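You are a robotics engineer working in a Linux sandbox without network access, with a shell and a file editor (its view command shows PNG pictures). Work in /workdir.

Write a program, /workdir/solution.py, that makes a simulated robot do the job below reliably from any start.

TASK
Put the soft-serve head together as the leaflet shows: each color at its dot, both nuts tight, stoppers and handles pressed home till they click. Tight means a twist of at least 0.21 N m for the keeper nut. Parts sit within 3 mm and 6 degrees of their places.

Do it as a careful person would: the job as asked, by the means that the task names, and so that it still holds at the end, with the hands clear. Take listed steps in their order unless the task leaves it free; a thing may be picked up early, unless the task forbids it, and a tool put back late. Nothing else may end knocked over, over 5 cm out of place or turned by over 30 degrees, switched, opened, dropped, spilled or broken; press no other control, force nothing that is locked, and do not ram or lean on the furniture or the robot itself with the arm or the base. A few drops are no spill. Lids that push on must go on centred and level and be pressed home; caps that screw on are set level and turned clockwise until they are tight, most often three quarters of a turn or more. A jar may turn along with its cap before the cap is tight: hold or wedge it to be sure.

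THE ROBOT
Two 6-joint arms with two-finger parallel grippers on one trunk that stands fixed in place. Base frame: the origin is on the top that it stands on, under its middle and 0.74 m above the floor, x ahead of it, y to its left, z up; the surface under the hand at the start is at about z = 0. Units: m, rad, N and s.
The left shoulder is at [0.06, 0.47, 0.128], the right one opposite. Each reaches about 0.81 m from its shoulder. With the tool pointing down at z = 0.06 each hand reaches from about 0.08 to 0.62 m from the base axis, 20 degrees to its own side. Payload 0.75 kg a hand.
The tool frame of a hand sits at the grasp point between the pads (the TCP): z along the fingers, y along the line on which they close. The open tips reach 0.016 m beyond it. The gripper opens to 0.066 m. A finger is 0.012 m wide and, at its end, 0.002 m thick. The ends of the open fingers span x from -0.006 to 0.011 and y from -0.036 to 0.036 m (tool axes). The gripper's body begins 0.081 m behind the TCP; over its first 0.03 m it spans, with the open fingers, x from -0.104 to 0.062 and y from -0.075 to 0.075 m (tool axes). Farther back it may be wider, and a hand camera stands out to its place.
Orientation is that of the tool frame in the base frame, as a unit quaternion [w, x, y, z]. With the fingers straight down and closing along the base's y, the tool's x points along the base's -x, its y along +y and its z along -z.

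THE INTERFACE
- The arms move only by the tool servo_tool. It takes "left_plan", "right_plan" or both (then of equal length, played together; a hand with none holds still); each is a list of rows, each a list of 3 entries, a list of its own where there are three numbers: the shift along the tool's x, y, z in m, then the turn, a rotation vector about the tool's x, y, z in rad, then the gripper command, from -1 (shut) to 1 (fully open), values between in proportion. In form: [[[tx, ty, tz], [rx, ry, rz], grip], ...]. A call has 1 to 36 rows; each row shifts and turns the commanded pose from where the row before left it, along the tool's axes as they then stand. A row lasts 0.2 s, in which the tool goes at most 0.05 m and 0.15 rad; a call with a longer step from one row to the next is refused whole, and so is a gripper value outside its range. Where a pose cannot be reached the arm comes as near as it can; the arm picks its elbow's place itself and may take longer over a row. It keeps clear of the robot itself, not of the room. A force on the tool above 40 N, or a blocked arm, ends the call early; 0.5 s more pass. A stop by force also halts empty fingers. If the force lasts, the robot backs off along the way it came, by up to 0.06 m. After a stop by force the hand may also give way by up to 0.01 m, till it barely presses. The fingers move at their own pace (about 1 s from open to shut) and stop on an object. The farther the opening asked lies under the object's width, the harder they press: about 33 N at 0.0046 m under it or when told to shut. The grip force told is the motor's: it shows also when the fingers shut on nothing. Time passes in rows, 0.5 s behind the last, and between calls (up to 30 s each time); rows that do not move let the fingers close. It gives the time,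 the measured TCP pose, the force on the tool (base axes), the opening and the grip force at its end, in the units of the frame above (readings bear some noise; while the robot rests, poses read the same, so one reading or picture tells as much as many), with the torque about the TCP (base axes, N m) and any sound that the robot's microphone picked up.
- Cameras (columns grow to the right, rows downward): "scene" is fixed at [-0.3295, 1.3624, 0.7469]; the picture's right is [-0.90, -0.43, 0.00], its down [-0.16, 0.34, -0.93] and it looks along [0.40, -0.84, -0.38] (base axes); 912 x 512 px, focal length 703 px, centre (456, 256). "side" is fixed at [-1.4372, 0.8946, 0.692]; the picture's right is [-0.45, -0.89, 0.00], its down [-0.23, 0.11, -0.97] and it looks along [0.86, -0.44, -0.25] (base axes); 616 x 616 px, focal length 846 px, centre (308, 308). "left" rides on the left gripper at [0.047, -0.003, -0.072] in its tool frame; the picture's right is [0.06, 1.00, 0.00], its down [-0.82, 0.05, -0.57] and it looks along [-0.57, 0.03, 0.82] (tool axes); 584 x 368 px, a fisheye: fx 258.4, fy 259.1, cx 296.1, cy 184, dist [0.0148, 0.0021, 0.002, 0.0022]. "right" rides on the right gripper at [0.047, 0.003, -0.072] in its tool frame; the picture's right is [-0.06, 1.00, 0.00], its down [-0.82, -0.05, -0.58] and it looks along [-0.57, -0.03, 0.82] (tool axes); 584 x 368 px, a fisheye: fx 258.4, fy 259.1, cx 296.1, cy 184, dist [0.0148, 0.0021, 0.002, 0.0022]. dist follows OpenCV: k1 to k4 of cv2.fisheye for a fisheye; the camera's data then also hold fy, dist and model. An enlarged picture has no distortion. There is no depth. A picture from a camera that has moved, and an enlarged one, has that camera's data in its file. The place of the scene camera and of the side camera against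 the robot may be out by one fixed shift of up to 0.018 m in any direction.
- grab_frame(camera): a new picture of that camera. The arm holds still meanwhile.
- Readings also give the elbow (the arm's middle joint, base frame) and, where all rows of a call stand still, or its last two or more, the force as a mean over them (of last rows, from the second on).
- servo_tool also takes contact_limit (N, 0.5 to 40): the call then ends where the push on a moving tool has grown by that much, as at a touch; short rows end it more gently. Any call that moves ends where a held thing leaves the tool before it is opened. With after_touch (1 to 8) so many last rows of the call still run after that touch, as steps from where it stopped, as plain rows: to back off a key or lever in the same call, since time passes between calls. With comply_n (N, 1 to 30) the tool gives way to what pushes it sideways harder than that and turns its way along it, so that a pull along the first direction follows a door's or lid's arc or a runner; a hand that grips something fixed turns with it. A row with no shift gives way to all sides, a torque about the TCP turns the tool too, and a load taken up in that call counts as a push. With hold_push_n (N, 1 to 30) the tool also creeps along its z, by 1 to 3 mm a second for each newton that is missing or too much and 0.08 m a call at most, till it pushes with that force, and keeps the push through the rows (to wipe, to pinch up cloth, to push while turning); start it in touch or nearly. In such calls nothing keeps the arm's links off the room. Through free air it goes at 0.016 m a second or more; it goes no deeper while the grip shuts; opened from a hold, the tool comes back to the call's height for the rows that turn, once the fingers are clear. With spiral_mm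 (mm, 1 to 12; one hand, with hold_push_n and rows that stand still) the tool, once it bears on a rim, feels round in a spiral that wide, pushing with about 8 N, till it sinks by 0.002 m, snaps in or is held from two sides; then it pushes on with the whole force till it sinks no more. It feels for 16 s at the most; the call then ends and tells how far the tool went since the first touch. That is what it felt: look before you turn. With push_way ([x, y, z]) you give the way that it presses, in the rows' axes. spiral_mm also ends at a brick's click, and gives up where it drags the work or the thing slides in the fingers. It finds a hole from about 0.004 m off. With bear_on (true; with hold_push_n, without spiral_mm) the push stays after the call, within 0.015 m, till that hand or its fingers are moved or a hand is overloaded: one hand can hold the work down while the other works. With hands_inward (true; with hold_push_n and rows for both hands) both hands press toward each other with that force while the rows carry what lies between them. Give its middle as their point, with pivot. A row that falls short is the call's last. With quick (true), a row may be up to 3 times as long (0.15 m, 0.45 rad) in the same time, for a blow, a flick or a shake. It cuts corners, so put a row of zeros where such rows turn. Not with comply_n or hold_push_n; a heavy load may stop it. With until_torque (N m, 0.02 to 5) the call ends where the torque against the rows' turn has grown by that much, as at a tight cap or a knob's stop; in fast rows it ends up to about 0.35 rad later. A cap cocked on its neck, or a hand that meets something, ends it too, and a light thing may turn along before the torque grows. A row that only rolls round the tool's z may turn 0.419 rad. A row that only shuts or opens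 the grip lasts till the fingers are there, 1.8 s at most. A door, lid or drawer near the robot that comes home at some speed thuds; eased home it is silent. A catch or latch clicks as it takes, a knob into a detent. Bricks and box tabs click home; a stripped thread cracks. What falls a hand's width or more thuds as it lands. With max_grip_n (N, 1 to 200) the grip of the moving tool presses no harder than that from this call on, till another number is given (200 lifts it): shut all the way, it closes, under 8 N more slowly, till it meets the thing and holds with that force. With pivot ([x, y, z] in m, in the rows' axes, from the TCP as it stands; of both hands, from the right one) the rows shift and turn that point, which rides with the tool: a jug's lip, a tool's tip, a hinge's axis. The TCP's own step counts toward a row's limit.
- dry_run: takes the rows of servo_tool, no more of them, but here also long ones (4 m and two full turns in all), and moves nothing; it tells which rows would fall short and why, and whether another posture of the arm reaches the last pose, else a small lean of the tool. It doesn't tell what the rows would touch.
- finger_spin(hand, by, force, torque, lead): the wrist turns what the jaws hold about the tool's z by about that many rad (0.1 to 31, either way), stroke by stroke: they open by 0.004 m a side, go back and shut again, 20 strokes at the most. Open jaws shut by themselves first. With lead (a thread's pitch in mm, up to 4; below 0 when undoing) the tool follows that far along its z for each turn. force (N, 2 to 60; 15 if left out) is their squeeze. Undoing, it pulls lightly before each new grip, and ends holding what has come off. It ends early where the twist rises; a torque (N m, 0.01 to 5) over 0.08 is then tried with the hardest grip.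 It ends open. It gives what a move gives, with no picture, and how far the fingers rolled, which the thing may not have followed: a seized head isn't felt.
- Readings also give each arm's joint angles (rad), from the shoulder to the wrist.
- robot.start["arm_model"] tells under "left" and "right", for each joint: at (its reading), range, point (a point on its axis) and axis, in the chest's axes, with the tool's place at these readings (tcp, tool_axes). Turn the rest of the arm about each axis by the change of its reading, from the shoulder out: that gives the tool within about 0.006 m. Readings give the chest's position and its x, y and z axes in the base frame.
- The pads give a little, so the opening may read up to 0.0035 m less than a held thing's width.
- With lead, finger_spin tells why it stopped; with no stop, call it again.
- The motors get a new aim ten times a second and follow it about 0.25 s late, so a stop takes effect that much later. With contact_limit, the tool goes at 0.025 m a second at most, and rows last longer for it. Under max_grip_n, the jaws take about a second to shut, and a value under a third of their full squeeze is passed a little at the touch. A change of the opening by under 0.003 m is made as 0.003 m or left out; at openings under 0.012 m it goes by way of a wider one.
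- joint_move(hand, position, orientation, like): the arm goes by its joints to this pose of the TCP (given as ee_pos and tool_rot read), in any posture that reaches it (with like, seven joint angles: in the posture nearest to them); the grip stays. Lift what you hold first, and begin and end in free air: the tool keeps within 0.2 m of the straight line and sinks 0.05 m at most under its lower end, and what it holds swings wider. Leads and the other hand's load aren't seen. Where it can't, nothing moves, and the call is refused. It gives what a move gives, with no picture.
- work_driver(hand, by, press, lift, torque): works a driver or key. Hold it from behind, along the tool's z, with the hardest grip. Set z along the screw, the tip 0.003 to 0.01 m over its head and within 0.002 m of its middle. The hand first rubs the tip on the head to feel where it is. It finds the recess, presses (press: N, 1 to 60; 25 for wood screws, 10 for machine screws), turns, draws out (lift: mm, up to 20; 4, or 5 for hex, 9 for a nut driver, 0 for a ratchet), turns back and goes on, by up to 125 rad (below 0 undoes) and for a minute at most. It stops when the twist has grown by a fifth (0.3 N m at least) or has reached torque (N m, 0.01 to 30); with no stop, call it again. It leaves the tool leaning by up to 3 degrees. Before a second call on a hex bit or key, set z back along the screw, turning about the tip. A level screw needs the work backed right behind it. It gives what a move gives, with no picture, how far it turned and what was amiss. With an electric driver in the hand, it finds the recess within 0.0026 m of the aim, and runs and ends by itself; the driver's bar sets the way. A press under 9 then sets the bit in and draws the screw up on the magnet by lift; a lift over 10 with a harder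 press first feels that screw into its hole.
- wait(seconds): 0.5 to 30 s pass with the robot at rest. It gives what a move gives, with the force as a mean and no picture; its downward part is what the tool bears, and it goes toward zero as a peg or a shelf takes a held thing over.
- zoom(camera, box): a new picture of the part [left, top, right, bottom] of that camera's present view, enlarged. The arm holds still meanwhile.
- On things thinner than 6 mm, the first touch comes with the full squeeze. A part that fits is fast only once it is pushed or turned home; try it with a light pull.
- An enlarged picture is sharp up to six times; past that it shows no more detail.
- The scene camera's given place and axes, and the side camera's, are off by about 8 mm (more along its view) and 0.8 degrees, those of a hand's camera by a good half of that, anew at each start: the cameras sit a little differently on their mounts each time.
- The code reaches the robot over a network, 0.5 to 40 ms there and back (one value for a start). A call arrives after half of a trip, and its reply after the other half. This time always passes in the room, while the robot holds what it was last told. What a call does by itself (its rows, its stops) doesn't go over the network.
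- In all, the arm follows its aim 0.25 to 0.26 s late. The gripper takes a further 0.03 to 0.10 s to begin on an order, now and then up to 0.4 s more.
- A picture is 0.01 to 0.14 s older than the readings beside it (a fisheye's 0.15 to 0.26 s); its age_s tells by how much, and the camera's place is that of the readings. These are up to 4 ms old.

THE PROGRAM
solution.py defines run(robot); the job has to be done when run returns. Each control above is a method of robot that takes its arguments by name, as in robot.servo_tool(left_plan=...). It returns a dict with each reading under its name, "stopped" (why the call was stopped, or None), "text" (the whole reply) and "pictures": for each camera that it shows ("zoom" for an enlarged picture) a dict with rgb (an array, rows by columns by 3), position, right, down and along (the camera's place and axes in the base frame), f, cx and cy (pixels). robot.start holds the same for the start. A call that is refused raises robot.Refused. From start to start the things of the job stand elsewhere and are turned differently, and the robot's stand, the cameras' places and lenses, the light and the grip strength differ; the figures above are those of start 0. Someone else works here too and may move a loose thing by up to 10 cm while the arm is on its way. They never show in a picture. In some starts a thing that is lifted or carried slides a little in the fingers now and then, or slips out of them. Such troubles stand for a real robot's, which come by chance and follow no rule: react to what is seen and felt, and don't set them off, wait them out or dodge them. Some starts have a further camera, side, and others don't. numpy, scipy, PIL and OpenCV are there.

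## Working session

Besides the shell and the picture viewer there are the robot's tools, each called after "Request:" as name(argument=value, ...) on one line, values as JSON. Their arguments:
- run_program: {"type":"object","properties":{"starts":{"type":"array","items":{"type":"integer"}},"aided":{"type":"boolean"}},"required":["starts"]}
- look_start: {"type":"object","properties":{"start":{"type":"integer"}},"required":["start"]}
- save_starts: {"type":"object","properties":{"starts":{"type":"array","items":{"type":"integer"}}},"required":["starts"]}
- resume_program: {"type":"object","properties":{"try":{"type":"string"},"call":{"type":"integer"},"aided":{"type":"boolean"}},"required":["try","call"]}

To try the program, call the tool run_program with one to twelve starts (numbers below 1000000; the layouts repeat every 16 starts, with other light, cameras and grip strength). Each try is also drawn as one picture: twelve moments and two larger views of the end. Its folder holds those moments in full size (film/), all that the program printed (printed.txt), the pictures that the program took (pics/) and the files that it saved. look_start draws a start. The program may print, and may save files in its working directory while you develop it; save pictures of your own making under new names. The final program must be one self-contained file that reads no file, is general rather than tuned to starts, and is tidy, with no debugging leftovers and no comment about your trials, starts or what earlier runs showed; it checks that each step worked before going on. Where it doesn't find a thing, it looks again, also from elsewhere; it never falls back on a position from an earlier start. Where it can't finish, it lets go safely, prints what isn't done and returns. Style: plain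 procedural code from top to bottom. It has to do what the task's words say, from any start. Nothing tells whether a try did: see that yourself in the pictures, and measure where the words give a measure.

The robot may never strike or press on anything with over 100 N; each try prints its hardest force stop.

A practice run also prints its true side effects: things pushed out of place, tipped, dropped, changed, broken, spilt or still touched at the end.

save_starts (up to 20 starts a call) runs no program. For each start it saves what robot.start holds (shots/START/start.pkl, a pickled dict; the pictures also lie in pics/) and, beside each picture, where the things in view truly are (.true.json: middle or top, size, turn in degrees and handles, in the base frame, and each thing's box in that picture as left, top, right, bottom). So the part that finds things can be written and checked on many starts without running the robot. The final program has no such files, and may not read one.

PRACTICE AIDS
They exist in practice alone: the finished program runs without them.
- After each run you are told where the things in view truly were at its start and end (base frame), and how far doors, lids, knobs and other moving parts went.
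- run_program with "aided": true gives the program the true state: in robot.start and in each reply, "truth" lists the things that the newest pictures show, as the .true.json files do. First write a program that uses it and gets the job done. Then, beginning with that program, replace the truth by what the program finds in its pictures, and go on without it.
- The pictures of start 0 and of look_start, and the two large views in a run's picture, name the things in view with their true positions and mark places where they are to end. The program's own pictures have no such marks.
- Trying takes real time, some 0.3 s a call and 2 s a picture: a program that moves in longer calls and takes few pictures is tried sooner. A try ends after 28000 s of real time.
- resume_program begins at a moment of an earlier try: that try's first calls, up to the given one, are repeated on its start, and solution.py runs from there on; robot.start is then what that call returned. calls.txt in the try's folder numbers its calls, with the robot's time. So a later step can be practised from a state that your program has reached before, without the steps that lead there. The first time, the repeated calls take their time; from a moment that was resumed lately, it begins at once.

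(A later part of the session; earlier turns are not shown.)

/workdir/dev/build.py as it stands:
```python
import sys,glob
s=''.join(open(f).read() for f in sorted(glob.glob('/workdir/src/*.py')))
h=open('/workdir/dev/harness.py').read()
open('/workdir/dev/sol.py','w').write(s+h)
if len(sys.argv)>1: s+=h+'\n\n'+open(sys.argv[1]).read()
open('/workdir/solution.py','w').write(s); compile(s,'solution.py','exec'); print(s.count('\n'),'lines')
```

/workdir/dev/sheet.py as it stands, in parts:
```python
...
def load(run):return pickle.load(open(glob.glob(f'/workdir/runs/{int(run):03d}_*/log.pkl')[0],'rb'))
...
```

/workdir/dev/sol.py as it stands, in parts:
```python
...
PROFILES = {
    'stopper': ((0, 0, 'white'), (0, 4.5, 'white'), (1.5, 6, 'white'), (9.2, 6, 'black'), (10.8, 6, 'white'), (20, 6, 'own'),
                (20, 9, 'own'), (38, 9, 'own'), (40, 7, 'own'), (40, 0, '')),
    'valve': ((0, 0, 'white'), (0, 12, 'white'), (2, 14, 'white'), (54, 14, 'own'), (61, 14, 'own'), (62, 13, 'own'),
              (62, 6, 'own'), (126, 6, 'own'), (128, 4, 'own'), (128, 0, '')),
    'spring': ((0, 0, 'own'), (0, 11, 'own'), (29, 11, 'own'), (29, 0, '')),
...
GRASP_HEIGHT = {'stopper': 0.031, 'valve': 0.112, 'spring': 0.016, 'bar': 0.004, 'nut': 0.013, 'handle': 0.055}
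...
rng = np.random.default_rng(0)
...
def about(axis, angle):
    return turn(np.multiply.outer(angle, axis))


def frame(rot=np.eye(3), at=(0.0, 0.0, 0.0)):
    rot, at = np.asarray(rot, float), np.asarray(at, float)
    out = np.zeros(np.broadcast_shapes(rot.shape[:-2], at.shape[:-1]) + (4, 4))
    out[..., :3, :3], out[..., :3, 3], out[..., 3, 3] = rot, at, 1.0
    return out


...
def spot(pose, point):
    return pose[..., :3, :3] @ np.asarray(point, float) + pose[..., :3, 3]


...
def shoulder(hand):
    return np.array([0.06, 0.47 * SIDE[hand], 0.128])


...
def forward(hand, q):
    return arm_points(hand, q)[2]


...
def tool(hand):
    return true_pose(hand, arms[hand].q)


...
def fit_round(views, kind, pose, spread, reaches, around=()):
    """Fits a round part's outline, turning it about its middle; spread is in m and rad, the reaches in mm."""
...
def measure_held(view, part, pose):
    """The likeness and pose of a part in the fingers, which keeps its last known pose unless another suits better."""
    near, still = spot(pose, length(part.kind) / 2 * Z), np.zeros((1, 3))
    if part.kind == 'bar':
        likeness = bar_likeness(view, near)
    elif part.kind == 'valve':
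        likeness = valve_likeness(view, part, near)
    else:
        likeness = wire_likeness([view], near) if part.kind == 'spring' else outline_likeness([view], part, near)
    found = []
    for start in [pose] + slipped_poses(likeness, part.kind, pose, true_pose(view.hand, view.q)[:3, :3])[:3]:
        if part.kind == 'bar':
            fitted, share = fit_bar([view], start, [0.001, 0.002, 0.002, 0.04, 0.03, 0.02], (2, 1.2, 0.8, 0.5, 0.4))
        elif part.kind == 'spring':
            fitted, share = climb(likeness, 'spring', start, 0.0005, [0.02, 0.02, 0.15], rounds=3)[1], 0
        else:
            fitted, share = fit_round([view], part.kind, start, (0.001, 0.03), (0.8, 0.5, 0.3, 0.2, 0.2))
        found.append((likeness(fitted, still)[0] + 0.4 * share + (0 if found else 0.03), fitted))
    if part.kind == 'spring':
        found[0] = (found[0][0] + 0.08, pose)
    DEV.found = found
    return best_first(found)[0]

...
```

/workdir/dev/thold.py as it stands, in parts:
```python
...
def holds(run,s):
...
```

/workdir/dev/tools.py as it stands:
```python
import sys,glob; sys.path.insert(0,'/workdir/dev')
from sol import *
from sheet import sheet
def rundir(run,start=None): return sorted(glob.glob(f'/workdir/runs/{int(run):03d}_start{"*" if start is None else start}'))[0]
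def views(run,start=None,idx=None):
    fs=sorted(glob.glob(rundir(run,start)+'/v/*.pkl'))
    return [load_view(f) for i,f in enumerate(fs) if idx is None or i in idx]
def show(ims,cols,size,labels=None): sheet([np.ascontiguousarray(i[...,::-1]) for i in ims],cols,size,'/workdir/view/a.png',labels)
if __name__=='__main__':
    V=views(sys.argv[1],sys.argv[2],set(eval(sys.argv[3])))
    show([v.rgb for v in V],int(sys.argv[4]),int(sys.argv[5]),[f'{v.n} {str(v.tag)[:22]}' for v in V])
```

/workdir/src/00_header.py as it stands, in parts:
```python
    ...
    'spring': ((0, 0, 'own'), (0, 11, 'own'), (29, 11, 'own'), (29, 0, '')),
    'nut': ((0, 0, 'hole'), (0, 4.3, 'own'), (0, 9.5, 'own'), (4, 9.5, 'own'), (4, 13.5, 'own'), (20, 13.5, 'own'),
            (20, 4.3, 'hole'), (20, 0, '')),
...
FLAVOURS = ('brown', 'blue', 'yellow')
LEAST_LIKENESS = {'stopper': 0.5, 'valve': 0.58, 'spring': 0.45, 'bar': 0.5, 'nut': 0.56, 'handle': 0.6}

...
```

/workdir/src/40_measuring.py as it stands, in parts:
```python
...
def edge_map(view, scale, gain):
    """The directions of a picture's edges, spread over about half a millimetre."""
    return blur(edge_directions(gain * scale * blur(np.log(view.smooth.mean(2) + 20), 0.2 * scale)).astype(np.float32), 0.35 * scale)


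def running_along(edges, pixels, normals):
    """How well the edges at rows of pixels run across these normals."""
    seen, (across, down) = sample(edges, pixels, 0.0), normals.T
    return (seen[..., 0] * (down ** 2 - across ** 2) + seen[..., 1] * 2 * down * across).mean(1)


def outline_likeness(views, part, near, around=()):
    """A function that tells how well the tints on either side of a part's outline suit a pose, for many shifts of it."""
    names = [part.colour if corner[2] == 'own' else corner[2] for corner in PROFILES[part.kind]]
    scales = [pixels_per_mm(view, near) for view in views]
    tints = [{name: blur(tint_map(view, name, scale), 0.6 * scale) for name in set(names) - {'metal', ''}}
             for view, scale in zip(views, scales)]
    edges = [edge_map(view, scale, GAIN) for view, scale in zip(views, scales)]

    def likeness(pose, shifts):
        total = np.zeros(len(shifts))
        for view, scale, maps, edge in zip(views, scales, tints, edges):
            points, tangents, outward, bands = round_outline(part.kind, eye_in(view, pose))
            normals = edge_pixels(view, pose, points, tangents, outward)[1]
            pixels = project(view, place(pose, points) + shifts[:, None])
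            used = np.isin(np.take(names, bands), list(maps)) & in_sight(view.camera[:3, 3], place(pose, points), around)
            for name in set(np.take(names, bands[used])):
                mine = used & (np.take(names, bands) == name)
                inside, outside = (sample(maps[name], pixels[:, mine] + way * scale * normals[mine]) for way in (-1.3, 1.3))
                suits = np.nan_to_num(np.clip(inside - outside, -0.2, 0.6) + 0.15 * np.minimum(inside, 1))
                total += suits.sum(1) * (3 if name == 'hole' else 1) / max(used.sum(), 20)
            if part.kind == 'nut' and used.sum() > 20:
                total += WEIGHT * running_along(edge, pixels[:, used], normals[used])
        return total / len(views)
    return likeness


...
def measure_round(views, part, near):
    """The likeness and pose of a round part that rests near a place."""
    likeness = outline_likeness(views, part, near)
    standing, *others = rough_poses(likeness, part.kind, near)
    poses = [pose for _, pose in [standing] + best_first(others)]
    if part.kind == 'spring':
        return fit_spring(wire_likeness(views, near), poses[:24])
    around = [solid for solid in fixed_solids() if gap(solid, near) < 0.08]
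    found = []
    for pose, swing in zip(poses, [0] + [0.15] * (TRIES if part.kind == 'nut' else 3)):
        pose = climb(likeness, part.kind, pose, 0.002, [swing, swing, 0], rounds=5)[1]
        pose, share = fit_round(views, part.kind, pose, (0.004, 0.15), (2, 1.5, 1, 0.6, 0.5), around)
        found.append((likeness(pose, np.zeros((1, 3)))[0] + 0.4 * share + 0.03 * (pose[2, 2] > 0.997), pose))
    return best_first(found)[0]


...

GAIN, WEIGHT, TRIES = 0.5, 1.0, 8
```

```bash
cd /workdir/dev; python3 thold.py 21 "[0,4,7,10,12]" stopper,handle | cut -c1-130
```

```text
0 60 stopper 90 [0.81, 0.78, 0.74, 0.69] d [-0.  -0.   0.1] 0.3 T [ 3.8 -2.  -0.6] | 0.78 [ 0. -0. -0.] 0.3s
0 61 stopper 90 [0.73, 0.64, 0.63, 0.6] d [-0.1 -0.   0.3] 0.1 T [ 4.9 -1.7 -1.5] | 0.65 [ 0.6  1.8 -5.7] 0.2s
0 65 stopper 45 [0.73, 0.69, 0.63, 0.68] d [-0.5 -0.   0.6] 0.3 T [ 5.2 -1.6 -1.3] | 0.68 [-0.4 -2.9 -3.5] 0.2s
0 66 stopper 45 [0.76, 0.7, 0.7, 0.67] d [-0.4 -0.   0.4] 0.3 T [ 2.8 -1.   0.8] | 0.71 [-0.1  1.  -0.8] 0.2s
0 75 stopper -60 [0.48, 0.32, 0.44, 0.36] d [-0.  -0.1 -0.3] 0.5 T [ 3.9 -0.2 -0.4] | 0.42 [ 2.2 -1.4 -6.2] 0.2s
0 76 stopper -60 [0.48, 0.54, 0.52, 0.46] d [2.1 0.1 3.2] 26.6 T [-3.5  6.   1.6] | 0.58 [ 0.4 -1.5  0.7] 0.2s
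4 60 stopper -90 [0.7, 0.67, 0.67, 0.64] d [-0.6  0.1  0.5] -0.5 T [ 1.7 -0.9 -0.9] | 0.67 [-0. -0.  0.] 0.2s
4 61 stopper -90 [0.74, 0.71, 0.71, 0.71] d [-0.6  0.1  0.5] -0.6 T [ 1.5 -1.3 -0.6] | 0.72 [ 0. -0. -0.] 0.2s
4 65 stopper 45 [0.74, 0.71, 0.71, 0.7] d [-0.7  0.   0.5] 0.4 T [ 1.2 -1.5 -0.1] | 0.71 [-0.  0.  0.] 0.2s
4 66 stopper 45 [0.68, 0.65, 0.6, 0.59] d [-0.6  0.   0.4] 0.4 T [ 0.8 -0.4  0.7] | 0.64 [-0.2  3.2 -2.5] 0.3s
4 68 stopper 45 [0.65, 0.62, 0.63, 0.62] d [-0.6  0.   0.3] 0.3 T [0.6 0.1 0.4] | 0.61 [-0.3  4.1 -3.3] 0.2s
4 71 stopper 60 [0.95, 0.92, 0.92, 0.92] d [ 0.   0.1 -0.4] 0.3 T [ 1.4 -1.2 -0.1] | 0.92 [-0.  0.  0.] 0.2s
4 72 stopper 60 [0.77, 0.62, 0.64, 0.63] d [ 0.   0.1 -0.3] 0.2 T [ 1.2  0.1 -0.1] | 0.69 [-1.   0.8 -0.7] 0.2s
4 74 stopper 60 [0.74, 0.64, 0.63, 0.58] d [ 0.   0.1 -0.2] 0.3 T [ 0.4 -0.8 -0.1] | 0.65 [-1.5  1.3 -1.1] 0.2s
4 118 handle -90 [0.8, 0.77, 0.75, 0.68] d [ 0.2  0.2 -0.8] 1.0 T [ 1.6 -0.2 -1.4] | 0.80 [ 0.3 -0.   0.4] 0.2s
4 119 handle -90 [0.79, 0.74, 0.71, 0.69] d [ 0.2  0.1 -0.5] 0.2 T [ 0.1 -0.4 -0.4] | 0.67 [-3.4  9.6 -8. ] 0.2s
4 123 handle 60 [0.96, 0.89, 0.93, 0.94] d [-0.5 -0.1 -0. ] 1.5 T [ 0.5  0.4 -1.2] | 0.94 [ 0.  -0.   0.1] 0.2s
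4 124 handle 60 [0.77, 0.69, 0.66, 0.67] d [-0.4  0.1 -0.3] 1.1 T [-0.2 -1.6  0.7] | 0.60 [-11.8  -9.8  -6.7] 0.2s
4 127 handle -60 [0.84, 0.81, 0.81, 0.74] d [0.2 0.  1.6] -0.5 T [ 1.2 -2.  -0.2] | 0.82 [-0.  -0.1 -0. ] 0.2s
4 128 handle -60 [0.7, 0.67, 0.63, 0.61] d [0.2 0.  1.5] -0.5 T [ 1.8 -1.2  0.2] | 0.63 [ 2.2 -1.5 -8. ] 0.2s
4 131 handle 45 [0.84, 0.79, 0.79, 0.76] d [-0.8 -0.   1.2] 0.9 T [ 1.  -0.9 -1. ] | 0.76 [-2.8 -1.5 -2.1] 0.2s
4 132 handle 45 [0.83, 0.76, 0.75, 0.74] d [-1.3 -0.   1.6] 1.8 T [ 2.2 -0.1 -0.2] | 0.77 [ 2.6  1.2 -4.1] 0.2s
7 60 stopper 45 [0.86, 0.8, 0.79, 0.8] d [-0.4 -0.1  0.5] 0.2 T [-6.8 -2.1  0.9] | 0.81 [ 2.   1.8 -3.9] 0.2s
7 61 stopper 45 [0.75, 0.66, 0.68, 0.66] d [-0.4 -0.1  0.4] 0.9 T [-6.1 -2.9  0.6] | 0.71 [ 0.   0.1 -0. ] 0.2s
7 63 stopper 45 [0.71, 0.67, 0.68, 0.64] d [-0.4 -0.1  0.5] -0.2 T [-6.1 -2.7 -0.4] | 0.67 [-0.   1.7 -1. ] 0.2s
7 65 stopper 45 [0.78, 0.73, 0.72, 0.62] d [-0.5 -0.1  0.6] -0.8 T [-6.4 -2.4 -0.2] | 0.73 [-0.1  1.1 -0.8] 0.2s
7 67 stopper 45 [0.79, 0.73, 0.73, 0.64] d [-0.4 -0.1  0.6] -0.7 T [-6.1 -2.3  0.1] | 0.72 [-0.   1.3 -0.9] 0.2s
7 70 stopper 60 [1.0, 0.78, 0.87, 0.97] d [-0.1 -0.1  0.2] 0.3 T [-6.8 -3.2 -0.5] | 0.98 [ 0. -0. -0.] 0.2s
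7 71 stopper 60 [0.77, 0.63, 0.6, 0.57] d [-0.2 -0.1  0.3] 0.3 T [-6.7 -2.8 -0. ] | 0.64 [-2.   1.7 -1.3] 0.2s
7 115 handle 60 [0.92, 0.87, 0.89, 0.88] d [ 0.4 -0.2 -0.3] -0.5 T [-6.6 -2.5 -1.5] | 0.89 [-0.  0.  0.] 0.2s
7 122 handle 52 [0.8, 0.73, 0.76, 0.64] d [-0.  -0.1  0.2] 0.8 T [-6.7 -2.7 -1.4] | 0.88 [-0.5 -0.  -0.2] 0.2s
7 123 handle 52 [0.88, 0.72, 0.7, 0.9] d [-1.1 -0.4  1.7] 2.3 T [-4.6 -2.5  0. ] | 0.89 [ 0. -0. -0.] 0.2s
7 126 handle 52 [0.92, 0.85, 0.9, 0.81] d [ 0.2 -0.2  0.1] -0.0 T [-7.  -2.6  0. ] | 0.91 [-0.   0.1  0.2] 0.2s
7 127 handle 52 [0.91, 0.8, 0.88, 0.88] d [-0.6 -0.2  1.4] 1.7 T [-5.1 -2.9 -0.2] | 0.88 [-0.1 -0.2 -0.2] 0.2s
7 130 handle 52 [0.94, 0.91, 0.86, 0.91] d [-0.2 -0.2 -0.7] 0.1 T [-6.2 -1.9  0.4] | 0.91 [ 0.  -0.1 -0.2] 0.2s
7 131 handle 52 [0.96, 0.87, 0.89, 0.81] d [-1.2 -0.1  0.9] 2.4 T [-5.4 -2.6 -0.1] | 0.95 [ 0.1  0.  -0. ] 0.2s
10 66 stopper 90 [0.84, 0.77, 0.76, 0.75] d [ 0.1 -0.2  0.1] 0.2 T [-5.3 -0.3 -0.1] | 0.72 [ 1.6 -0.2 -4.1] 0.2s
10 67 stopper 90 [0.82, 0.79, 0.78, 0.67] d [ 0.1 -0.1  0.2] 0.3 T [-4.8 -0.1  0.9] | 0.80 [ 0.7  0.  -1.8] 0.2s
10 71 stopper 60 [0.9, 0.78, 0.79, 0.77] d [ 0.  -0.2  0.2] 0.3 T [-5.1 -0.8  0.4] | 0.80 [-0.4  0.1 -1. ] 0.2s
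10 72 stopper 60 [0.83, 0.75, 0.78, 0.76] d [ 0.1 -0.2  0.2] 0.2 T [-4.6  0.3  0.5] | 0.76 [-1.   0.7 -0.5] 0.2s
10 75 stopper 999 [1.0, 0.96, 0.96, 0.96] d [ 0.1 -0.2  0.5] 0.0 T [-4.6 -0.7  0.3] | 0.97 [ 0.1  0.1 -0.3] 0.2s
10 76 stopper 999 [0.88, 0.86, 0.86, 0.86] d [ 0.1 -0.2  0.5] -0.0 T [-4.6 -0.3  1.1] | 0.87 [-0.1  0.2 -0.3] 0.2s
10 80 stopper 60 [0.88, 0.76, 0.82, 0.7] d [ 0.1 -0.1  0.2] 0.3 T [-5.1 -0.6  0.7] | 0.84 [-0.4  0.1 -0.9] 0.2s
10 81 stopper 60 [0.76, 0.71, 0.7, 0.7] d [ 0.1 -0.1  0.2] 0.3 T [-5.3 -0.2  0.1] | 0.70 [-2.8  1.4 -1.3] 0.2s
10 137 handle 60 [0.96, 0.93, 0.91, 0.82] d [ 0.4 -0.2 -0.4] -0.2 T [-5.4 -0.1 -0.4] | 0.94 [-0.1  0.1  0.3] 0.2s
10 138 handle 60 [0.89, 0.82, 0.75, 0.78] d [ 0.2 -0.   0.1] 0.4 T [-5.6  0.1  0.1] | 0.83 [-0.2  0.2 -0.3] 0.2s
10 141 handle 35 [0.95, 0.91, 0.92, 0.91] d [-1.1 -0.1  1. ] 1.0 T [-4.7 -0.7  0.8] | 0.86 [-0.   0.4 -0. ] 0.2s
10 142 handle 35 [0.88, 0.86, 0.84, 0.85] d [-1.2 -0.1  1.2] 1.0 T [-5.1  0.1  0.2] | 0.86 [-0.   0.1 -0.2] 0.2s
10 145 handle -110 [0.95, 0.92, 0.92, 0.92] d [-0.1 -0.1  0.3] -0.7 T [-4.6 -1.   0.5] | 0.93 [ 0.2 -0.1 -0.5] 0.2s
10 146 handle -110 [0.81, 0.79, 0.81, 0.77] d [-0.2 -0.1  0.5] -0.9 T [-5.  -0.1 -0.6] | 0.83 [ 0.2  0.7 -0.3] 0.2s
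12 60 stopper 52 [0.97, 0.9, 0.89, 0.83] d [ 0.1 -0.1 -0.1] 0.6 T [ 0.6 -1.4  0.6] | 0.89 [ 0.3 -0.3 -0.4] 0.2s
12 61 stopper 52 [0.73, 0.67, 0.67, 0.56] d [ 0.  -0.1  0. ] 0.5 T [-2.6  1.5  0.7] | 0.71 [-1.4  1.  -1.1] 0.2s
12 64 stopper 999 [0.92, 0.89, 0.89, 0.89] d [-0.7 -0.1  0.5] -0.0 T [ 0.6 -1.1 -0.3] | 0.90 [ 0.  0. -0.] 0.2s
12 65 stopper 999 [0.93, 0.9, 0.9, 0.9] d [-0.7 -0.1  0.6] -0.0 T [ 0.6 -4.5 -1.5] | 0.89 [ 0. -0. -0.] 0.2s
12 69 stopper 60 [0.86, 0.81, 0.83, 0.65] d [-0.2 -0.1  0.2] 0.1 T [-0.2 -3.8 -1. ] | 0.82 [-0. -0.  0.] 0.2s
12 70 stopper 60 [0.81, 0.62, 0.73, 0.7] d [-0.2 -0.1  0.1] 0.2 T [-1.4  1.5  0.8] | 0.73 [-1.5  1.3 -1.1] 0.2s
```

```bash
cd /workdir && python3 - <<'E'
p='src/40_measuring.py'; s=open(p).read()
s=s.replace("fitted, share = fit_round([view], part.kind, start, (0.001, 0.03), (0.8, 0.5, 0.3, 0.2, 0.2))",
"fitted, share = fit_round([view], part.kind, start, (0.004, 0.1) if found else (0.001, 0.03), (1.2, 1) * bool(found) + (0.8, 0.5, 0.3, 0.2, 0.2))")
open(p,'w').write(s)
E
python3 dev/build.py >/dev/null; cd dev; cat > t5.py <<'E'
from thold import *
import sol
def ev(kinds,starts,reps=2):
    D=[];F=[]
    for s in starts:
      for part,v,first,ang in holds(21,s):
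        if part.kind not in kinds or -70<=int(ang)<=-10: continue
        sc,P=measure_held(v,part,v.tool@first); H=inv(v.tool)@P; at=GRASP_HEIGHT[part.kind]*Z
        F.append(np.r_[(spot(H,at)-spot(first,at))*1000,sc])
        for k in range(reps):
            rot=about(Y,rng.uniform(-.15,.15))@H[:3,:3]; pr=frame(rot,spot(H,at)+rng.uniform(-.009,.009,3)*[1,0,1]-rot@at)
            sc2,P2=measure_held(v,part,v.tool@pr); e=inv(P)@P2; D.append([norm(e[:2,3])*1000,abs(e[2,3])*1000])
    F=np.array(F); print(kinds,len(F),'mean d',F.mean(0).round(2),'std',F.std(0).round(2))
    if reps: print('  lateral',np.percentile(np.array(D)[:,0],[50,75,90,95,100]).round(1),'axial',np.percentile(np.array(D)[:,1],[50,75,90,95,100]).round(1))
if __name__=='__main__':
    for k in sys.argv[1].split(','): ev([k],[0,4,7,10,12])
E
python3 t5.py stopper,handle,valve; python3 - <<'E'
from t5 import *
import sol
for r,h in ((13.5,4.3),(13.2,4.3),(13.0,4.3),(13.2,4.1),(13.0,4.1),(13.0,4.5)):
    sol.PROFILES['nut']=((0,0,'hole'),(0,h,'own'),(0,9.5,'own'),(4,9.5,'own'),(4,r+.001,'own'),(20,r+.001,'own'),(20,h,'hole'),(20,0,''))
    print(r,h,end=' '); ev(['nut'],[4,7,10],0)
E
```

```text
['stopper'] 33 mean d [-0.22 -0.08  0.27  0.81] std [0.29 0.08 0.25 0.09]
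  lateral [0.  0.2 1.5 2.8 4.4] axial [0.  0.  0.9 1.7 3.4]
['handle'] 19 mean d [-0.48 -0.09  0.52  0.89] std [0.61 0.13 0.74 0.06]
  lateral [0.1 0.2 1.2 2.6 6.3] axial [0.  0.  0.9 3.2 8.5]
['valve'] 33 mean d [-0.07 -0.    0.26  1.02] std [0.47 0.13 1.15 0.12]
  lateral [0.  0.  0.1 0.1 0.1] axial [0.  0.  0.  0.  0.1]
13.5 4.3 ['nut'] 19 mean d [-1.6  -0.11  1.63  1.63] std [0.48 0.13 0.63 0.06]
13.2 4.3 ['nut'] 19 mean d [-0.55 -0.07  0.03  1.63] std [0.34 0.11 0.48 0.06]
13.0 4.3 ['nut'] 19 mean d [ 0.08 -0.06 -0.93  1.62] std [0.27 0.11 0.48 0.07]
13.2 4.1 ['nut'] 19 mean d [-0.52 -0.08 -0.03  1.59] std [0.33 0.11 0.45 0.06]
13.0 4.1 ['nut'] 19 mean d [ 0.08 -0.05 -0.96  1.59] std [0.23 0.1  0.44 0.06]
13.0 4.5 ['nut'] 19 mean d [ 0.12 -0.07 -1.07  1.64] std [0.25 0.11 0.45 0.06]
```

```bash
cd /workdir && python3 - <<'E'
p='src/40_measuring.py'; s=open(p).read()
s=s.replace("\nGAIN, WEIGHT, TRIES = 0.5, 1.0, 8\n","").replace("edge_map(view, scale, GAIN)","edge_map(view, scale, 0.5)").replace("WEIGHT * running_along","running_along").replace("(TRIES if","(8 if")
open(p,'w').write(s)
p='src/00_header.py'; s=open(p).read()
s=s.replace("(4, 13.5, 'own'), (20, 13.5, 'own')","(4, 13.1, 'own'), (20, 13.1, 'own')").replace("'nut': 0.56","'nut': 0.85")
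open(p,'w').write(s)
E
python3 dev/build.py >/dev/null; cd dev; python3 - <<'E'
from tools import *
A=[]
for s in (0,1,3,4,5,7,8,9,10,12):
    R=pickle.load(open(rundir(21,s)+'/rec.pkl','rb')); F={'sink':[],'lower_onto':[],'hover':[]}
    for a,b in zip(R,R[1:]):
        if a[0]!=b[0]: continue
        Pa,Pb=forward(a[0],a[2]),forward(b[0],b[2]); dz=(Pb-Pa)[2,3]; rad=norm((Pb[:3,3]-shoulder(b[0]))[:2])
        if b[5] in('insert','lay_down','sink') and dz<-.002: F['sink'].append(b[3][2])
        if b[5]=='lower_onto': F['lower_onto'].append(b[3][2]); A.append((rad,b[3][2],dz))
        if b[5]=='move_freely': F['hover'].append(b[3][2])
    print(s,{k:np.percentile(v,[0,5,50,90,97,100]).round(1).tolist() for k,v in F.items() if v})
A=np.array(A)
for lo,hi in ((0,.25),(.25,.32),(.32,.4),(.4,.5),(.5,.7)):
    m=(A[:,0]>lo)&(A[:,0]<hi); print(lo,m.sum(),np.percentile(A[m,1],[0,5,50,90,97,100]).round(1) if m.any() else '')
E
```

```text
0 {'sink': [-0.6, 0.0, 1.0, 1.8, 2.0, 2.5], 'lower_onto': [-4.0, -2.3, 1.0, 2.0, 2.6, 11.3], 'hover': [-3.1, -2.4, 0.3, 1.8, 2.4, 2.8]}
1 {'sink': [0.6, 0.6, 1.0, 2.4, 3.2, 3.6], 'lower_onto': [-0.9, -0.0, 1.8, 20.2, 26.9, 31.4], 'hover': [-3.6, -2.5, 0.4, 2.1, 2.8, 5.4]}
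3 {'sink': [-0.5, -0.1, 1.4, 2.2, 5.4, 9.5], 'lower_onto': [-5.0, -3.3, 1.0, 2.3, 4.9, 9.8], 'hover': [-3.8, -3.0, -0.4, 2.2, 2.7, 3.4]}
4 {'sink': [-0.9, 0.0, 1.3, 2.3, 2.9, 3.5], 'lower_onto': [-3.1, -1.9, 0.9, 2.0, 2.6, 7.1], 'hover': [-3.5, -2.6, -0.2, 2.0, 2.4, 2.6]}
5 {'sink': [-1.2, 0.0, 1.1, 2.1, 2.5, 7.8], 'lower_onto': [-2.9, -1.8, 1.2, 2.0, 2.3, 2.8], 'hover': [-3.6, -2.3, 0.1, 1.6, 2.1, 2.6]}
7 {'sink': [-1.3, -0.2, 1.1, 2.1, 2.8, 5.2], 'lower_onto': [-4.1, -2.0, 1.0, 2.0, 3.0, 9.9], 'hover': [-3.7, -2.8, 0.3, 2.3, 2.8, 3.1]}
8 {'sink': [-2.1, -0.2, 1.4, 2.8, 6.0, 8.4], 'lower_onto': [-3.4, -3.0, 0.8, 2.0, 3.0, 7.2], 'hover': [-3.5, -2.3, 0.6, 1.9, 2.1, 2.4]}
9 {'sink': [-0.4, 0.2, 1.4, 3.2, 4.4, 6.8], 'lower_onto': [-3.7, -3.0, 1.2, 3.6, 7.1, 8.2], 'hover': [-3.7, -2.9, -1.0, 2.1, 2.6, 2.9]}
10 {'sink': [-1.0, -0.0, 1.1, 2.8, 6.3, 8.1], 'lower_onto': [-3.5, -1.9, 0.9, 1.9, 3.4, 20.3], 'hover': [-3.7, -2.6, 0.0, 1.8, 2.4, 2.8]}
12 {'sink': [-0.7, 0.3, 1.4, 2.6, 3.4, 4.0], 'lower_onto': [-4.0, -2.5, 0.9, 2.0, 4.1, 5.7], 'hover': [-3.6, -3.0, 0.1, 2.5, 3.0, 3.8]}
0 89 [-0.4  0.3  1.4  2.3  2.8 20.3]
0.25 205 [-0.1  0.3  1.4  2.1  2.5  2.8]
0.32 209 [-2.5 -0.2  1.2  2.   3.  11.3]
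0.4 473 [-3.6 -2.4  0.7  2.2 10.1 31.4]
0.5 599 [-5.  -3.   0.7  2.2  5.6 28.1]
```

```bash
cd /workdir && wc -l src/*.py && cat src/00_header.py src/10_geometry.py src/15_solids.py
```

```text
   81 src/00_header.py
  117 src/10_geometry.py
  163 src/15_solids.py
  160 src/20_motion.py
  247 src/30_camera.py
  299 src/40_measuring.py
  115 src/45_finding.py
  118 src/50_looking.py
  105 src/60_planning.py
  161 src/70_handling.py
   99 src/75_fitting.py
  125 src/80_start.py
 1790 total
"""Puts the soft-serve head together in the leaflet's order: stoppers, valves, springs, bar, nuts, handles."""
from itertools import permutations, product
from types import SimpleNamespace

import cv2
import numpy as np
from numpy.linalg import inv, norm
from scipy.optimize import least_squares
from scipy.spatial.transform import Rotation

X, Y, Z = np.eye(3)

# The arms
SIDE = {'left': 1, 'right': -1}
UPPER_ARM, FOREARM, HAND_LENGTH, ELBOW_BEND = 0.30585, 0.3, 0.1997, 0.19595
JOINT_LOW = np.array([-2.6, -1.5, 0.42, -2.2, 0.25, -2.98])
JOINT_HIGH = np.array([2.6, 1.15, 2.85, 2.2, 2.12, 2.98])
OPEN = 0.066
# How uncertain each arm is at the start: joint zeros, base shift, camera shift and camera turn
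ERROR_SIZE = np.array([0.01] * 3 + [0.04] * 3 + [0.002] * 3 + [0.004] * 3 + [0.007] * 3)
WIDE = [110, 0, 480, 190]  # the part of a hand camera's view that the fingers leave free

# The head, in its own frame: origin on the table under the middle bore, x to the rear
HEAD_TOP, LEDGE_TOP, SHOULDER_TOP, STUD_TOP = 0.110, 0.100, 0.142, 0.164
BORES = (0.048, 0.0, -0.048)
STUDS = (0.098, -0.098)
PORTS = ((0.048, 0.062), (0.048, -0.062))
# For each kind of part: how high its foot is when it is home, and where it first meets what it goes into or onto
SEAT = {'stopper': 0.08, 'valve': 0.05, 'spring': 0.112, 'bar': SHOULDER_TOP, 'nut': 0.15, 'handle': 0.1645}
MOUTH = {'stopper': LEDGE_TOP, 'valve': HEAD_TOP, 'spring': 0.178, 'bar': 0.178, 'nut': STUD_TOP, 'handle': 0.178}
# How far above its seat a part may come to rest and count as in, and the offsets (ahead, aside) tried where it doesn't
PLAY = {'stopper': 0.008, 'valve': 0.012, 'spring': 0.012, 'bar': 0.008, 'nut': 0.0105, 'handle': 0.006}
OFFSETS = 0.0015 * np.array([(0, 0), (0, 0), (1, 0), (-1, 0), (0, 1), (0, -1), (2.2, 0), (-2.2, 0)])
TOUCH, HARDEST_PUSH, TIGHT = 4.5, 36.0, 0.42

# The boards on either side: half width, and pegs and sockets as x, y, radius and top
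BOARD_TOP = 0.008
BOARDS = {'left': (0.09, [(0.042, y, 0.018, 0.028) for y in (-0.056, 0, 0.056)] + [(-0.042, y, 0.005, 0.02) for y in (-0.056, 0, 0.056)]),
          'right': (0.10, [(0.042, y, 0.005, 0.02) for y in (-0.06, 0, 0.06)] + [(-0.042, y, 0.01, 0.029) for y in (0.024, 0.072)]
                    + [(-0.042, y, 0.003, 0.018) for y in (-0.024, -0.072)])}
LEAFLET_LEAN = 0.628
BAR_REST = 0.014

# The round parts, from the bottom up: height and radius in mm, and the tint of the band that begins there
PROFILES = {
    'stopper': ((0, 0, 'white'), (0, 4.5, 'white'), (1.5, 6, 'white'), (9.2, 6, 'black'), (10.8, 6, 'white'), (20, 6, 'own'),
                (20, 9, 'own'), (38, 9, 'own'), (40, 7, 'own'), (40, 0, '')),
    'valve': ((0, 0, 'white'), (0, 12, 'white'), (2, 14, 'white'), (54, 14, 'own'), (61, 14, 'own'), (62, 13, 'own'),
              (62, 6, 'own'), (126, 6, 'own'), (128, 4, 'own'), (128, 0, '')),
    'spring': ((0, 0, 'own'), (0, 11, 'own'), (29, 11, 'own'), (29, 0, '')),
    'nut': ((0, 0, 'hole'), (0, 4.3, 'own'), (0, 9.5, 'own'), (4, 9.5, 'own'), (4, 13.1, 'own'), (20, 13.1, 'own'),
            (20, 4.3, 'hole'), (20, 0, '')),
    'handle': ((0, 0, ''), (0, 6.2, 'metal'), (0, 9.7, 'metal'), (14, 9.7, 'own'), (14, 9.45, 'own'), (52, 13, 'own'),
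               (62, 13, 'own'), (67, 9, 'own'), (67, 0, '')),
}
VALVE_RINGS = (0.01, 0.046)
TINT_RANK = ('', 'metal', 'white', 'own', 'black', 'hole')  # an edge between two tints is known by the later one
# Ranges of hue, in degrees, and of saturation
COLOURS = {'red': (-12, 11, 0.42, 2), 'brown': (9, 72, 0.19, 0.63), 'yellow': (38, 68, 0.55, 2), 'blue': (190, 235, 0.36, 2),
           'green': (105, 155, 0.28, 2)}

FLAVOURS = ('brown', 'blue', 'yellow')
LEAST_LIKENESS = {'stopper': 0.5, 'valve': 0.58, 'spring': 0.45, 'bar': 0.5, 'nut': 0.85, 'handle': 0.6}

# Where parts are held, at which angles to their axis, and how far they are lifted before they travel
GRASP_HEIGHT = {'stopper': 0.031, 'valve': 0.112, 'spring': 0.016, 'bar': 0.004, 'nut': 0.013, 'handle': 0.055}
GRASP_ANGLES = {kind: (0, 15, 25, 35, 45, 52, 60, 75, 90, 110, 135, -15, -30, -45, -60, -75, -90, -110, -135) for kind in PROFILES}
GRASP_ANGLES['bar'] = (0, 10, 20, 27, 35, 42, -10, -20, -30)
LIFT = {'stopper': 0.045, 'valve': 0.045, 'spring': 0.04, 'bar': 0.04, 'nut': 0.04, 'handle': 0.04}

# The stretch of table that is searched, cell by cell
CELL = 0.002
TABLE_X, TABLE_Y = np.meshgrid(np.arange(-0.02, 0.66, CELL), np.arange(-0.6, 0.66, CELL), indexing='ij')

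arms = {}
world = SimpleNamespace()
rng = np.random.default_rng(0)


class Setback(Exception):
    """A step didn't go as planned."""


# ---------------------------------------------------------------- geometry

def unit(v):
    return v / (np.linalg.norm(v, axis=-1, keepdims=True) + 1e-12)


def turn(rotvec):
    """Rotation matrices of rotation vectors, with any leading dimensions."""
    rotvec = np.array(rotvec, float)
    return Rotation.from_rotvec(rotvec.reshape(-1, 3)).as_matrix().reshape(rotvec.shape + (3,))


def about(axis, angle):
    return turn(np.multiply.outer(angle, axis))


def frame(rot=np.eye(3), at=(0.0, 0.0, 0.0)):
    rot, at = np.asarray(rot, float), np.asarray(at, float)
    out = np.zeros(np.broadcast_shapes(rot.shape[:-2], at.shape[:-1]) + (4, 4))
    out[..., :3, :3], out[..., :3, 3], out[..., 3, 3] = rot, at, 1.0
    return out


def shifted(pose, by):
    return frame(at=by) @ pose


def from_vector(v):
    v = np.asarray(v, float)
    return frame(turn(v[..., 3:]), v[..., :3])


def to_vector(pose):
    rotvec = Rotation.from_matrix(pose[..., :3, :3].reshape(-1, 3, 3)).as_rotvec()
    return np.concatenate([pose[..., :3, 3], rotvec.reshape(pose.shape[:-2] + (3,))], -1)


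def place(pose, points):
    """Points given in a frame (or in many frames), in that frame's parent."""
    return np.asarray(points, float) @ np.swapaxes(pose[..., :3, :3], -1, -2) + pose[..., None, :3, 3]


def spot(pose, point):
    return pose[..., :3, :3] @ np.asarray(point, float) + pose[..., :3, 3]


def upright(x, y, z=0.0, yaw=0.0):
    return frame(about(Z, yaw), np.stack(np.broadcast_arrays(x, y, z), -1))


def hand_pose(at, heading, lean):
    """Fingers down and leaning toward a heading; a positive lean lowers the camera's side."""
    return frame(about(Z, heading) @ about(Y, np.pi - np.asarray(lean, float)), at)


def grid(*axes):
    return [a.ravel() for a in np.meshgrid(*axes, indexing='ij')]


# ---------------------------------------------------------------- kinematics

def other_hand(hand):
    return 'left' if hand == 'right' else 'right'


def parking_pose(hand):
    return hand_pose([0.27, 0.51 * SIDE[hand], 0.36], 0.15 * SIDE[hand], 0.0)


def shoulder(hand):
    return np.array([0.06, 0.47 * SIDE[hand], 0.128])


def arm_points(hand, q):
    """Elbow, wrist and tool pose at joint angles q (any leading dimensions)."""
    base = about(Z, q[..., 0])
    elbow = shoulder(hand) + UPPER_ARM * (base @ about(Y, q[..., 1] + ELBOW_BEND))[..., 2]
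    rot = base @ about(Y, q[..., 1] + q[..., 2])
    wrist = elbow + FOREARM * rot[..., 2]
    rot = rot @ about(Z, q[..., 3]) @ about(Y, q[..., 4]) @ about(Z, q[..., 5])
    return elbow, wrist, frame(rot, wrist + HAND_LENGTH * rot[..., 2])


def forward(hand, q):
    return arm_points(hand, q)[2]


def inverse(hand, pose):
    """Joint angles, elbow up, for tool poses; beyond reach the arm is stretched toward them."""
    w = pose[..., :3, 3] - HAND_LENGTH * pose[..., :3, 2] - shoulder(hand)
    d = np.linalg.norm(w, axis=-1)
    pitch = np.arctan2(np.hypot(w[..., 0], w[..., 1]), w[..., 2])
    upper = pitch - np.arccos(np.clip((UPPER_ARM**2 + d * d - FOREARM**2) / (2 * UPPER_ARM * d), -1, 1))
    fore = pitch + np.arccos(np.clip((FOREARM**2 + d * d - UPPER_ARM**2) / (2 * FOREARM * d), -1, 1))
    waist = np.arctan2(w[..., 1], w[..., 0])
    r = np.swapaxes(about(Z, waist) @ about(Y, fore), -1, -2) @ pose[..., :3, :3]
    return np.stack([waist, upper - ELBOW_BEND, fore - upper + ELBOW_BEND, np.arctan2(r[..., 1, 2], r[..., 0, 2]),
                     np.arccos(np.clip(r[..., 2, 2], -1, 1)), np.arctan2(r[..., 2, 1], -r[..., 2, 0])], -1)


def joint_room(q):
    """How far the nearest joint is from the end of its useful range; negative outside it."""
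    return np.minimum(q - JOINT_LOW, JOINT_HIGH - q).min(-1)


def true_pose(hand, q, errors=None):
    """Where the tool really is when the motors read q."""
    errors = arms[hand].errors if errors is None else errors
    return shifted(forward(hand, q + errors[:6]), errors[6:9])


def joints_for(hand, pose):
    """What the motors read when the tool really is at this pose."""
    errors = arms[hand].errors
    return inverse(hand, shifted(pose, -errors[6:9])) - errors[:6]


# ---------------------------------------------------------------- solids

def box(pose, low, high):
    low, high = np.array(low), np.array(high)
    return pose @ frame(at=(low + high) / 2), (high - low) / 2, False


def rod(pose, x, y, bottom, top, radius):
    return pose @ frame(at=(x, y, (bottom + top) / 2)), np.array([radius, radius, (top - bottom) / 2]), True


def gap(solid, points):
    """Distances of points from a solid; negative inside it."""
    pose, half, is_round = solid
    d = np.abs((points - pose[:3, 3]) @ pose[:3, :3])
    d = np.stack([np.hypot(d[..., 0], d[..., 1]), d[..., 2]], -1) - half[1:] if is_round else d - half
    return norm(np.maximum(d, 0), axis=-1) + np.minimum(d.max(-1), 0)


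def skin(solid):
    """Points spread through a solid."""
    pose, half, is_round = solid
    points = np.stack(grid(*[np.linspace(-1, 1, 7)] * 3), 1)
    if is_round:
        points[:, :2] /= np.maximum(norm(points[:, :2], axis=1, keepdims=True), 1)
    return place(pose, points * half)


def in_sight(eyes, points, solids):
    """Whether no solid stands between eyes and points."""
    if not solids:
        return np.ones(np.broadcast_shapes(eyes.shape, points.shape)[:-1], bool)
    steps = np.geomspace(0.002, 0.2, 22).reshape((-1,) + (1,) * max(eyes.ndim, points.ndim))
    path = points + np.minimum(steps, norm(eyes - points, axis=-1, keepdims=True)) * unit(eyes - points)
    clear = np.ones(path.shape[1:-1], bool)
    for solid in solids:
        clear &= gap(solid, path).min(0) > -0.0005
    return clear


def profile_of(kind):
    """Heights and radii of a round part's corners."""
    return np.array([corner[:2] for corner in PROFILES[kind]]).T / 1000


def length(kind):
    return 0.008 if kind == 'bar' else PROFILES[kind][-1][0] / 1000


def middle(part):
    return spot(part.pose, length(part.kind) / 2 * Z)


def part_solids(kind, pose):
    if kind == 'bar':
        return [box(pose, (-0.015, -0.112, 0), (0.015, 0.112, 0.008))]
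    z, r = profile_of(kind)
    return [rod(pose, 0, 0, z[k], z[k + 1], max(r[k], r[k + 1])) for k in range(len(z) - 1) if z[k + 1] - z[k] > 0.0019]


def head_solids():
    head = world.head
    return ([box(head, (-0.028, -0.112, 0), (0.028, 0.112, HEAD_TOP)), box(head, (0.028, -0.112, 0), (0.066, 0.112, LEDGE_TOP)),
             box(head, (0.066, -0.096, 0.015), (0.082, 0.096, 0.096)), box(head, (-0.041, -0.13, 0), (0.079, 0.13, 0.004))]
            + [rod(head, 0, y, HEAD_TOP, SHOULDER_TOP, 0.009) for y in STUDS]
            + [rod(head, 0, y, SHOULDER_TOP, STUD_TOP, 0.004) for y in STUDS])


def robot_solids():
    """The arms' feet and the camera pole."""
    base = np.eye(4)
    solids = [rod(base, 0, 0, 0, 0.075, 0.055), rod(frame(about(Y, -0.4), 0.08 * Z), 0, 0, -0.03, 0.7, 0.04)]
    for hand in SIDE:
        x, y, _ = shoulder(hand)
        solids += [rod(base, x, y, 0, 0.012, 0.11), rod(base, x, y, 0, 0.17, 0.072), box(base, (-0.16, y - 0.06, 0), (x, y + 0.06, 0.07))]
    return solids


def leaflet_solids(pose):
    """The leaflet leans back from its lower edge, where its frame lies."""
    return [box(pose @ frame(about(Y, LEAFLET_LEAN)), (0, -0.21, 0), (0.03, 0.21, 0.327)), box(pose, (0.05, -0.21, 0), (0.2, 0.21, 0.06))]


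def board_solids(hand, pose):
    half, pegs = BOARDS[hand]
    return [box(pose, (-0.085, -half, 0), (0.085, half, BOARD_TOP))] + [rod(pose, x, y, 0, top, r) for x, y, r, top in pegs]


def finger_points(opening):
    """Corners and edge points of one finger and then the other, in the tool's frame."""
    z, across, outer = grid([0.016, 0.009, 0.002, -0.006, -0.016, -0.028, -0.042, -0.056], np.linspace(-1, 1, 5), [0, 1])
    one = np.stack([0.003 + across * (0.006 + 0.42 * (0.016 - z)), opening / 2 + outer * (0.002 + 0.3 * (0.016 - z)), z], 1)
    return np.stack([one, one * [1, -1, 1]])


def link(start, end, radius):
    way = unit(end - start)
    return rod(frame(turn(unit(np.cross(Z, way)) * np.arccos(way[2])), start), 0, 0, -radius, norm(end - start) + radius, radius)


def arm_solids(hand, q):
    elbow, wrist, pose = arm_points(hand, q)
    return [link(shoulder(hand), elbow, 0.055), link(elbow, wrist, 0.04), box(pose, (-0.125, -0.08, -0.2), (0.065, 0.08, -0.06)),
            box(pose, (-0.03, -0.06, -0.06), (0.035, 0.06, 0.016))]


def fixed_solids():
    """All that is known to stand on the table, but for the loose parts."""
    return head_solids() + robot_solids() + [solid for solids in world.fixtures.values() for solid in solids]


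def loose_solids(but=None):
    return [solid for part in world.parts if part is not but and part.pose is not None for solid in part_solids(part.kind, part.pose)]


def balls(low, high, radius):
    """Balls (x, y, z, radius) that fill a box."""
    axes = [np.linspace(a + radius, b - radius, max(1, int(np.ceil((b - a) / (1.5 * radius)) - 1))) for a, b in zip(low, high)]
    return np.stack(grid(*axes, [radius]), 1)


def hand_balls(opening):
    """The hand in the tool's frame; all but the fingers has some room to spare."""
    fingers = finger_points(opening).reshape(-1, 3)
    body = np.vstack([balls((-0.022, -0.076, -0.094), (0.022, 0.076, -0.064), 0.015), balls((0.036, -0.016, -0.11), (0.066, 0.016, -0.068), 0.015),
                      balls((-0.106, -0.028, -0.132), (-0.02, 0.028, -0.1), 0.016), balls((-0.124, -0.028, -0.16), (-0.06, 0.028, -0.118), 0.018),
                      balls((-0.04, -0.04, -0.24), (0.04, 0.04, -0.09), 0.04)])
    return np.vstack([np.c_[fingers, np.zeros(len(fingers))], body + [0, 0, 0, 0.004]])


def part_balls(kind, pose):
    if kind == 'bar':
        local = balls((-0.015, -0.112, -0.002), (0.015, 0.112, 0.01), 0.006)
    else:
        heights = np.arange(0.006, length(kind) - 0.003, 0.007)
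        local = np.stack([0 * heights, 0 * heights, heights, np.interp(heights, *profile_of(kind))], 1)
    return np.c_[place(pose, local[:, :3]), local[:, 3]]


def clearance(hand, q, shape, solids):
    """How near an arm, with this shape at its end, comes to the table, itself or a solid, for each row of joint angles."""
    elbow, wrist, poses = arm_points(hand, q)
    points, radii = place(poses, shape[:, :3]), shape[:, 3]
    upper, out = (elbow - shoulder(hand))[:, None], points - shoulder(hand)
    own = norm(out - upper * np.clip((out * upper).sum(-1, keepdims=True) / UPPER_ARM ** 2, 0, 1), axis=-1) - 0.05
    least = (np.minimum(points[..., 2], own) - radii).min(1)
    forearm = np.linspace(elbow, wrist, 6, axis=1)
    for solid in solids:
        near = gap(solid, poses[:, :3, 3] - 0.08 * poses[:, :3, 2]) < 0.22
        if near.any():
            least[near] = np.minimum(least[near], (gap(solid, points[near]) - radii).min(1))
        if solid[1].max() > 0.1:
            least = np.minimum(least, gap(solid, forearm).min(1) - 0.045)
    return least


def obstacles(hand, but=None):
    """All that a hand has to keep off, the walls and the room that hasn't been searched included."""
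    base, other = np.eye(4), other_hand(hand)
    room = [box(base, (0.69, -1, 0), (1, 1, 1)), box(base, (-1, -1, 0), (1, -0.66, 1)), box(base, (0.6, -1, 0), (1, 1, 0.08))]
    return room + world.unsearched + fixed_solids() + loose_solids(but) + arm_solids(other, joints_for(other, parking_pose(other)))
```

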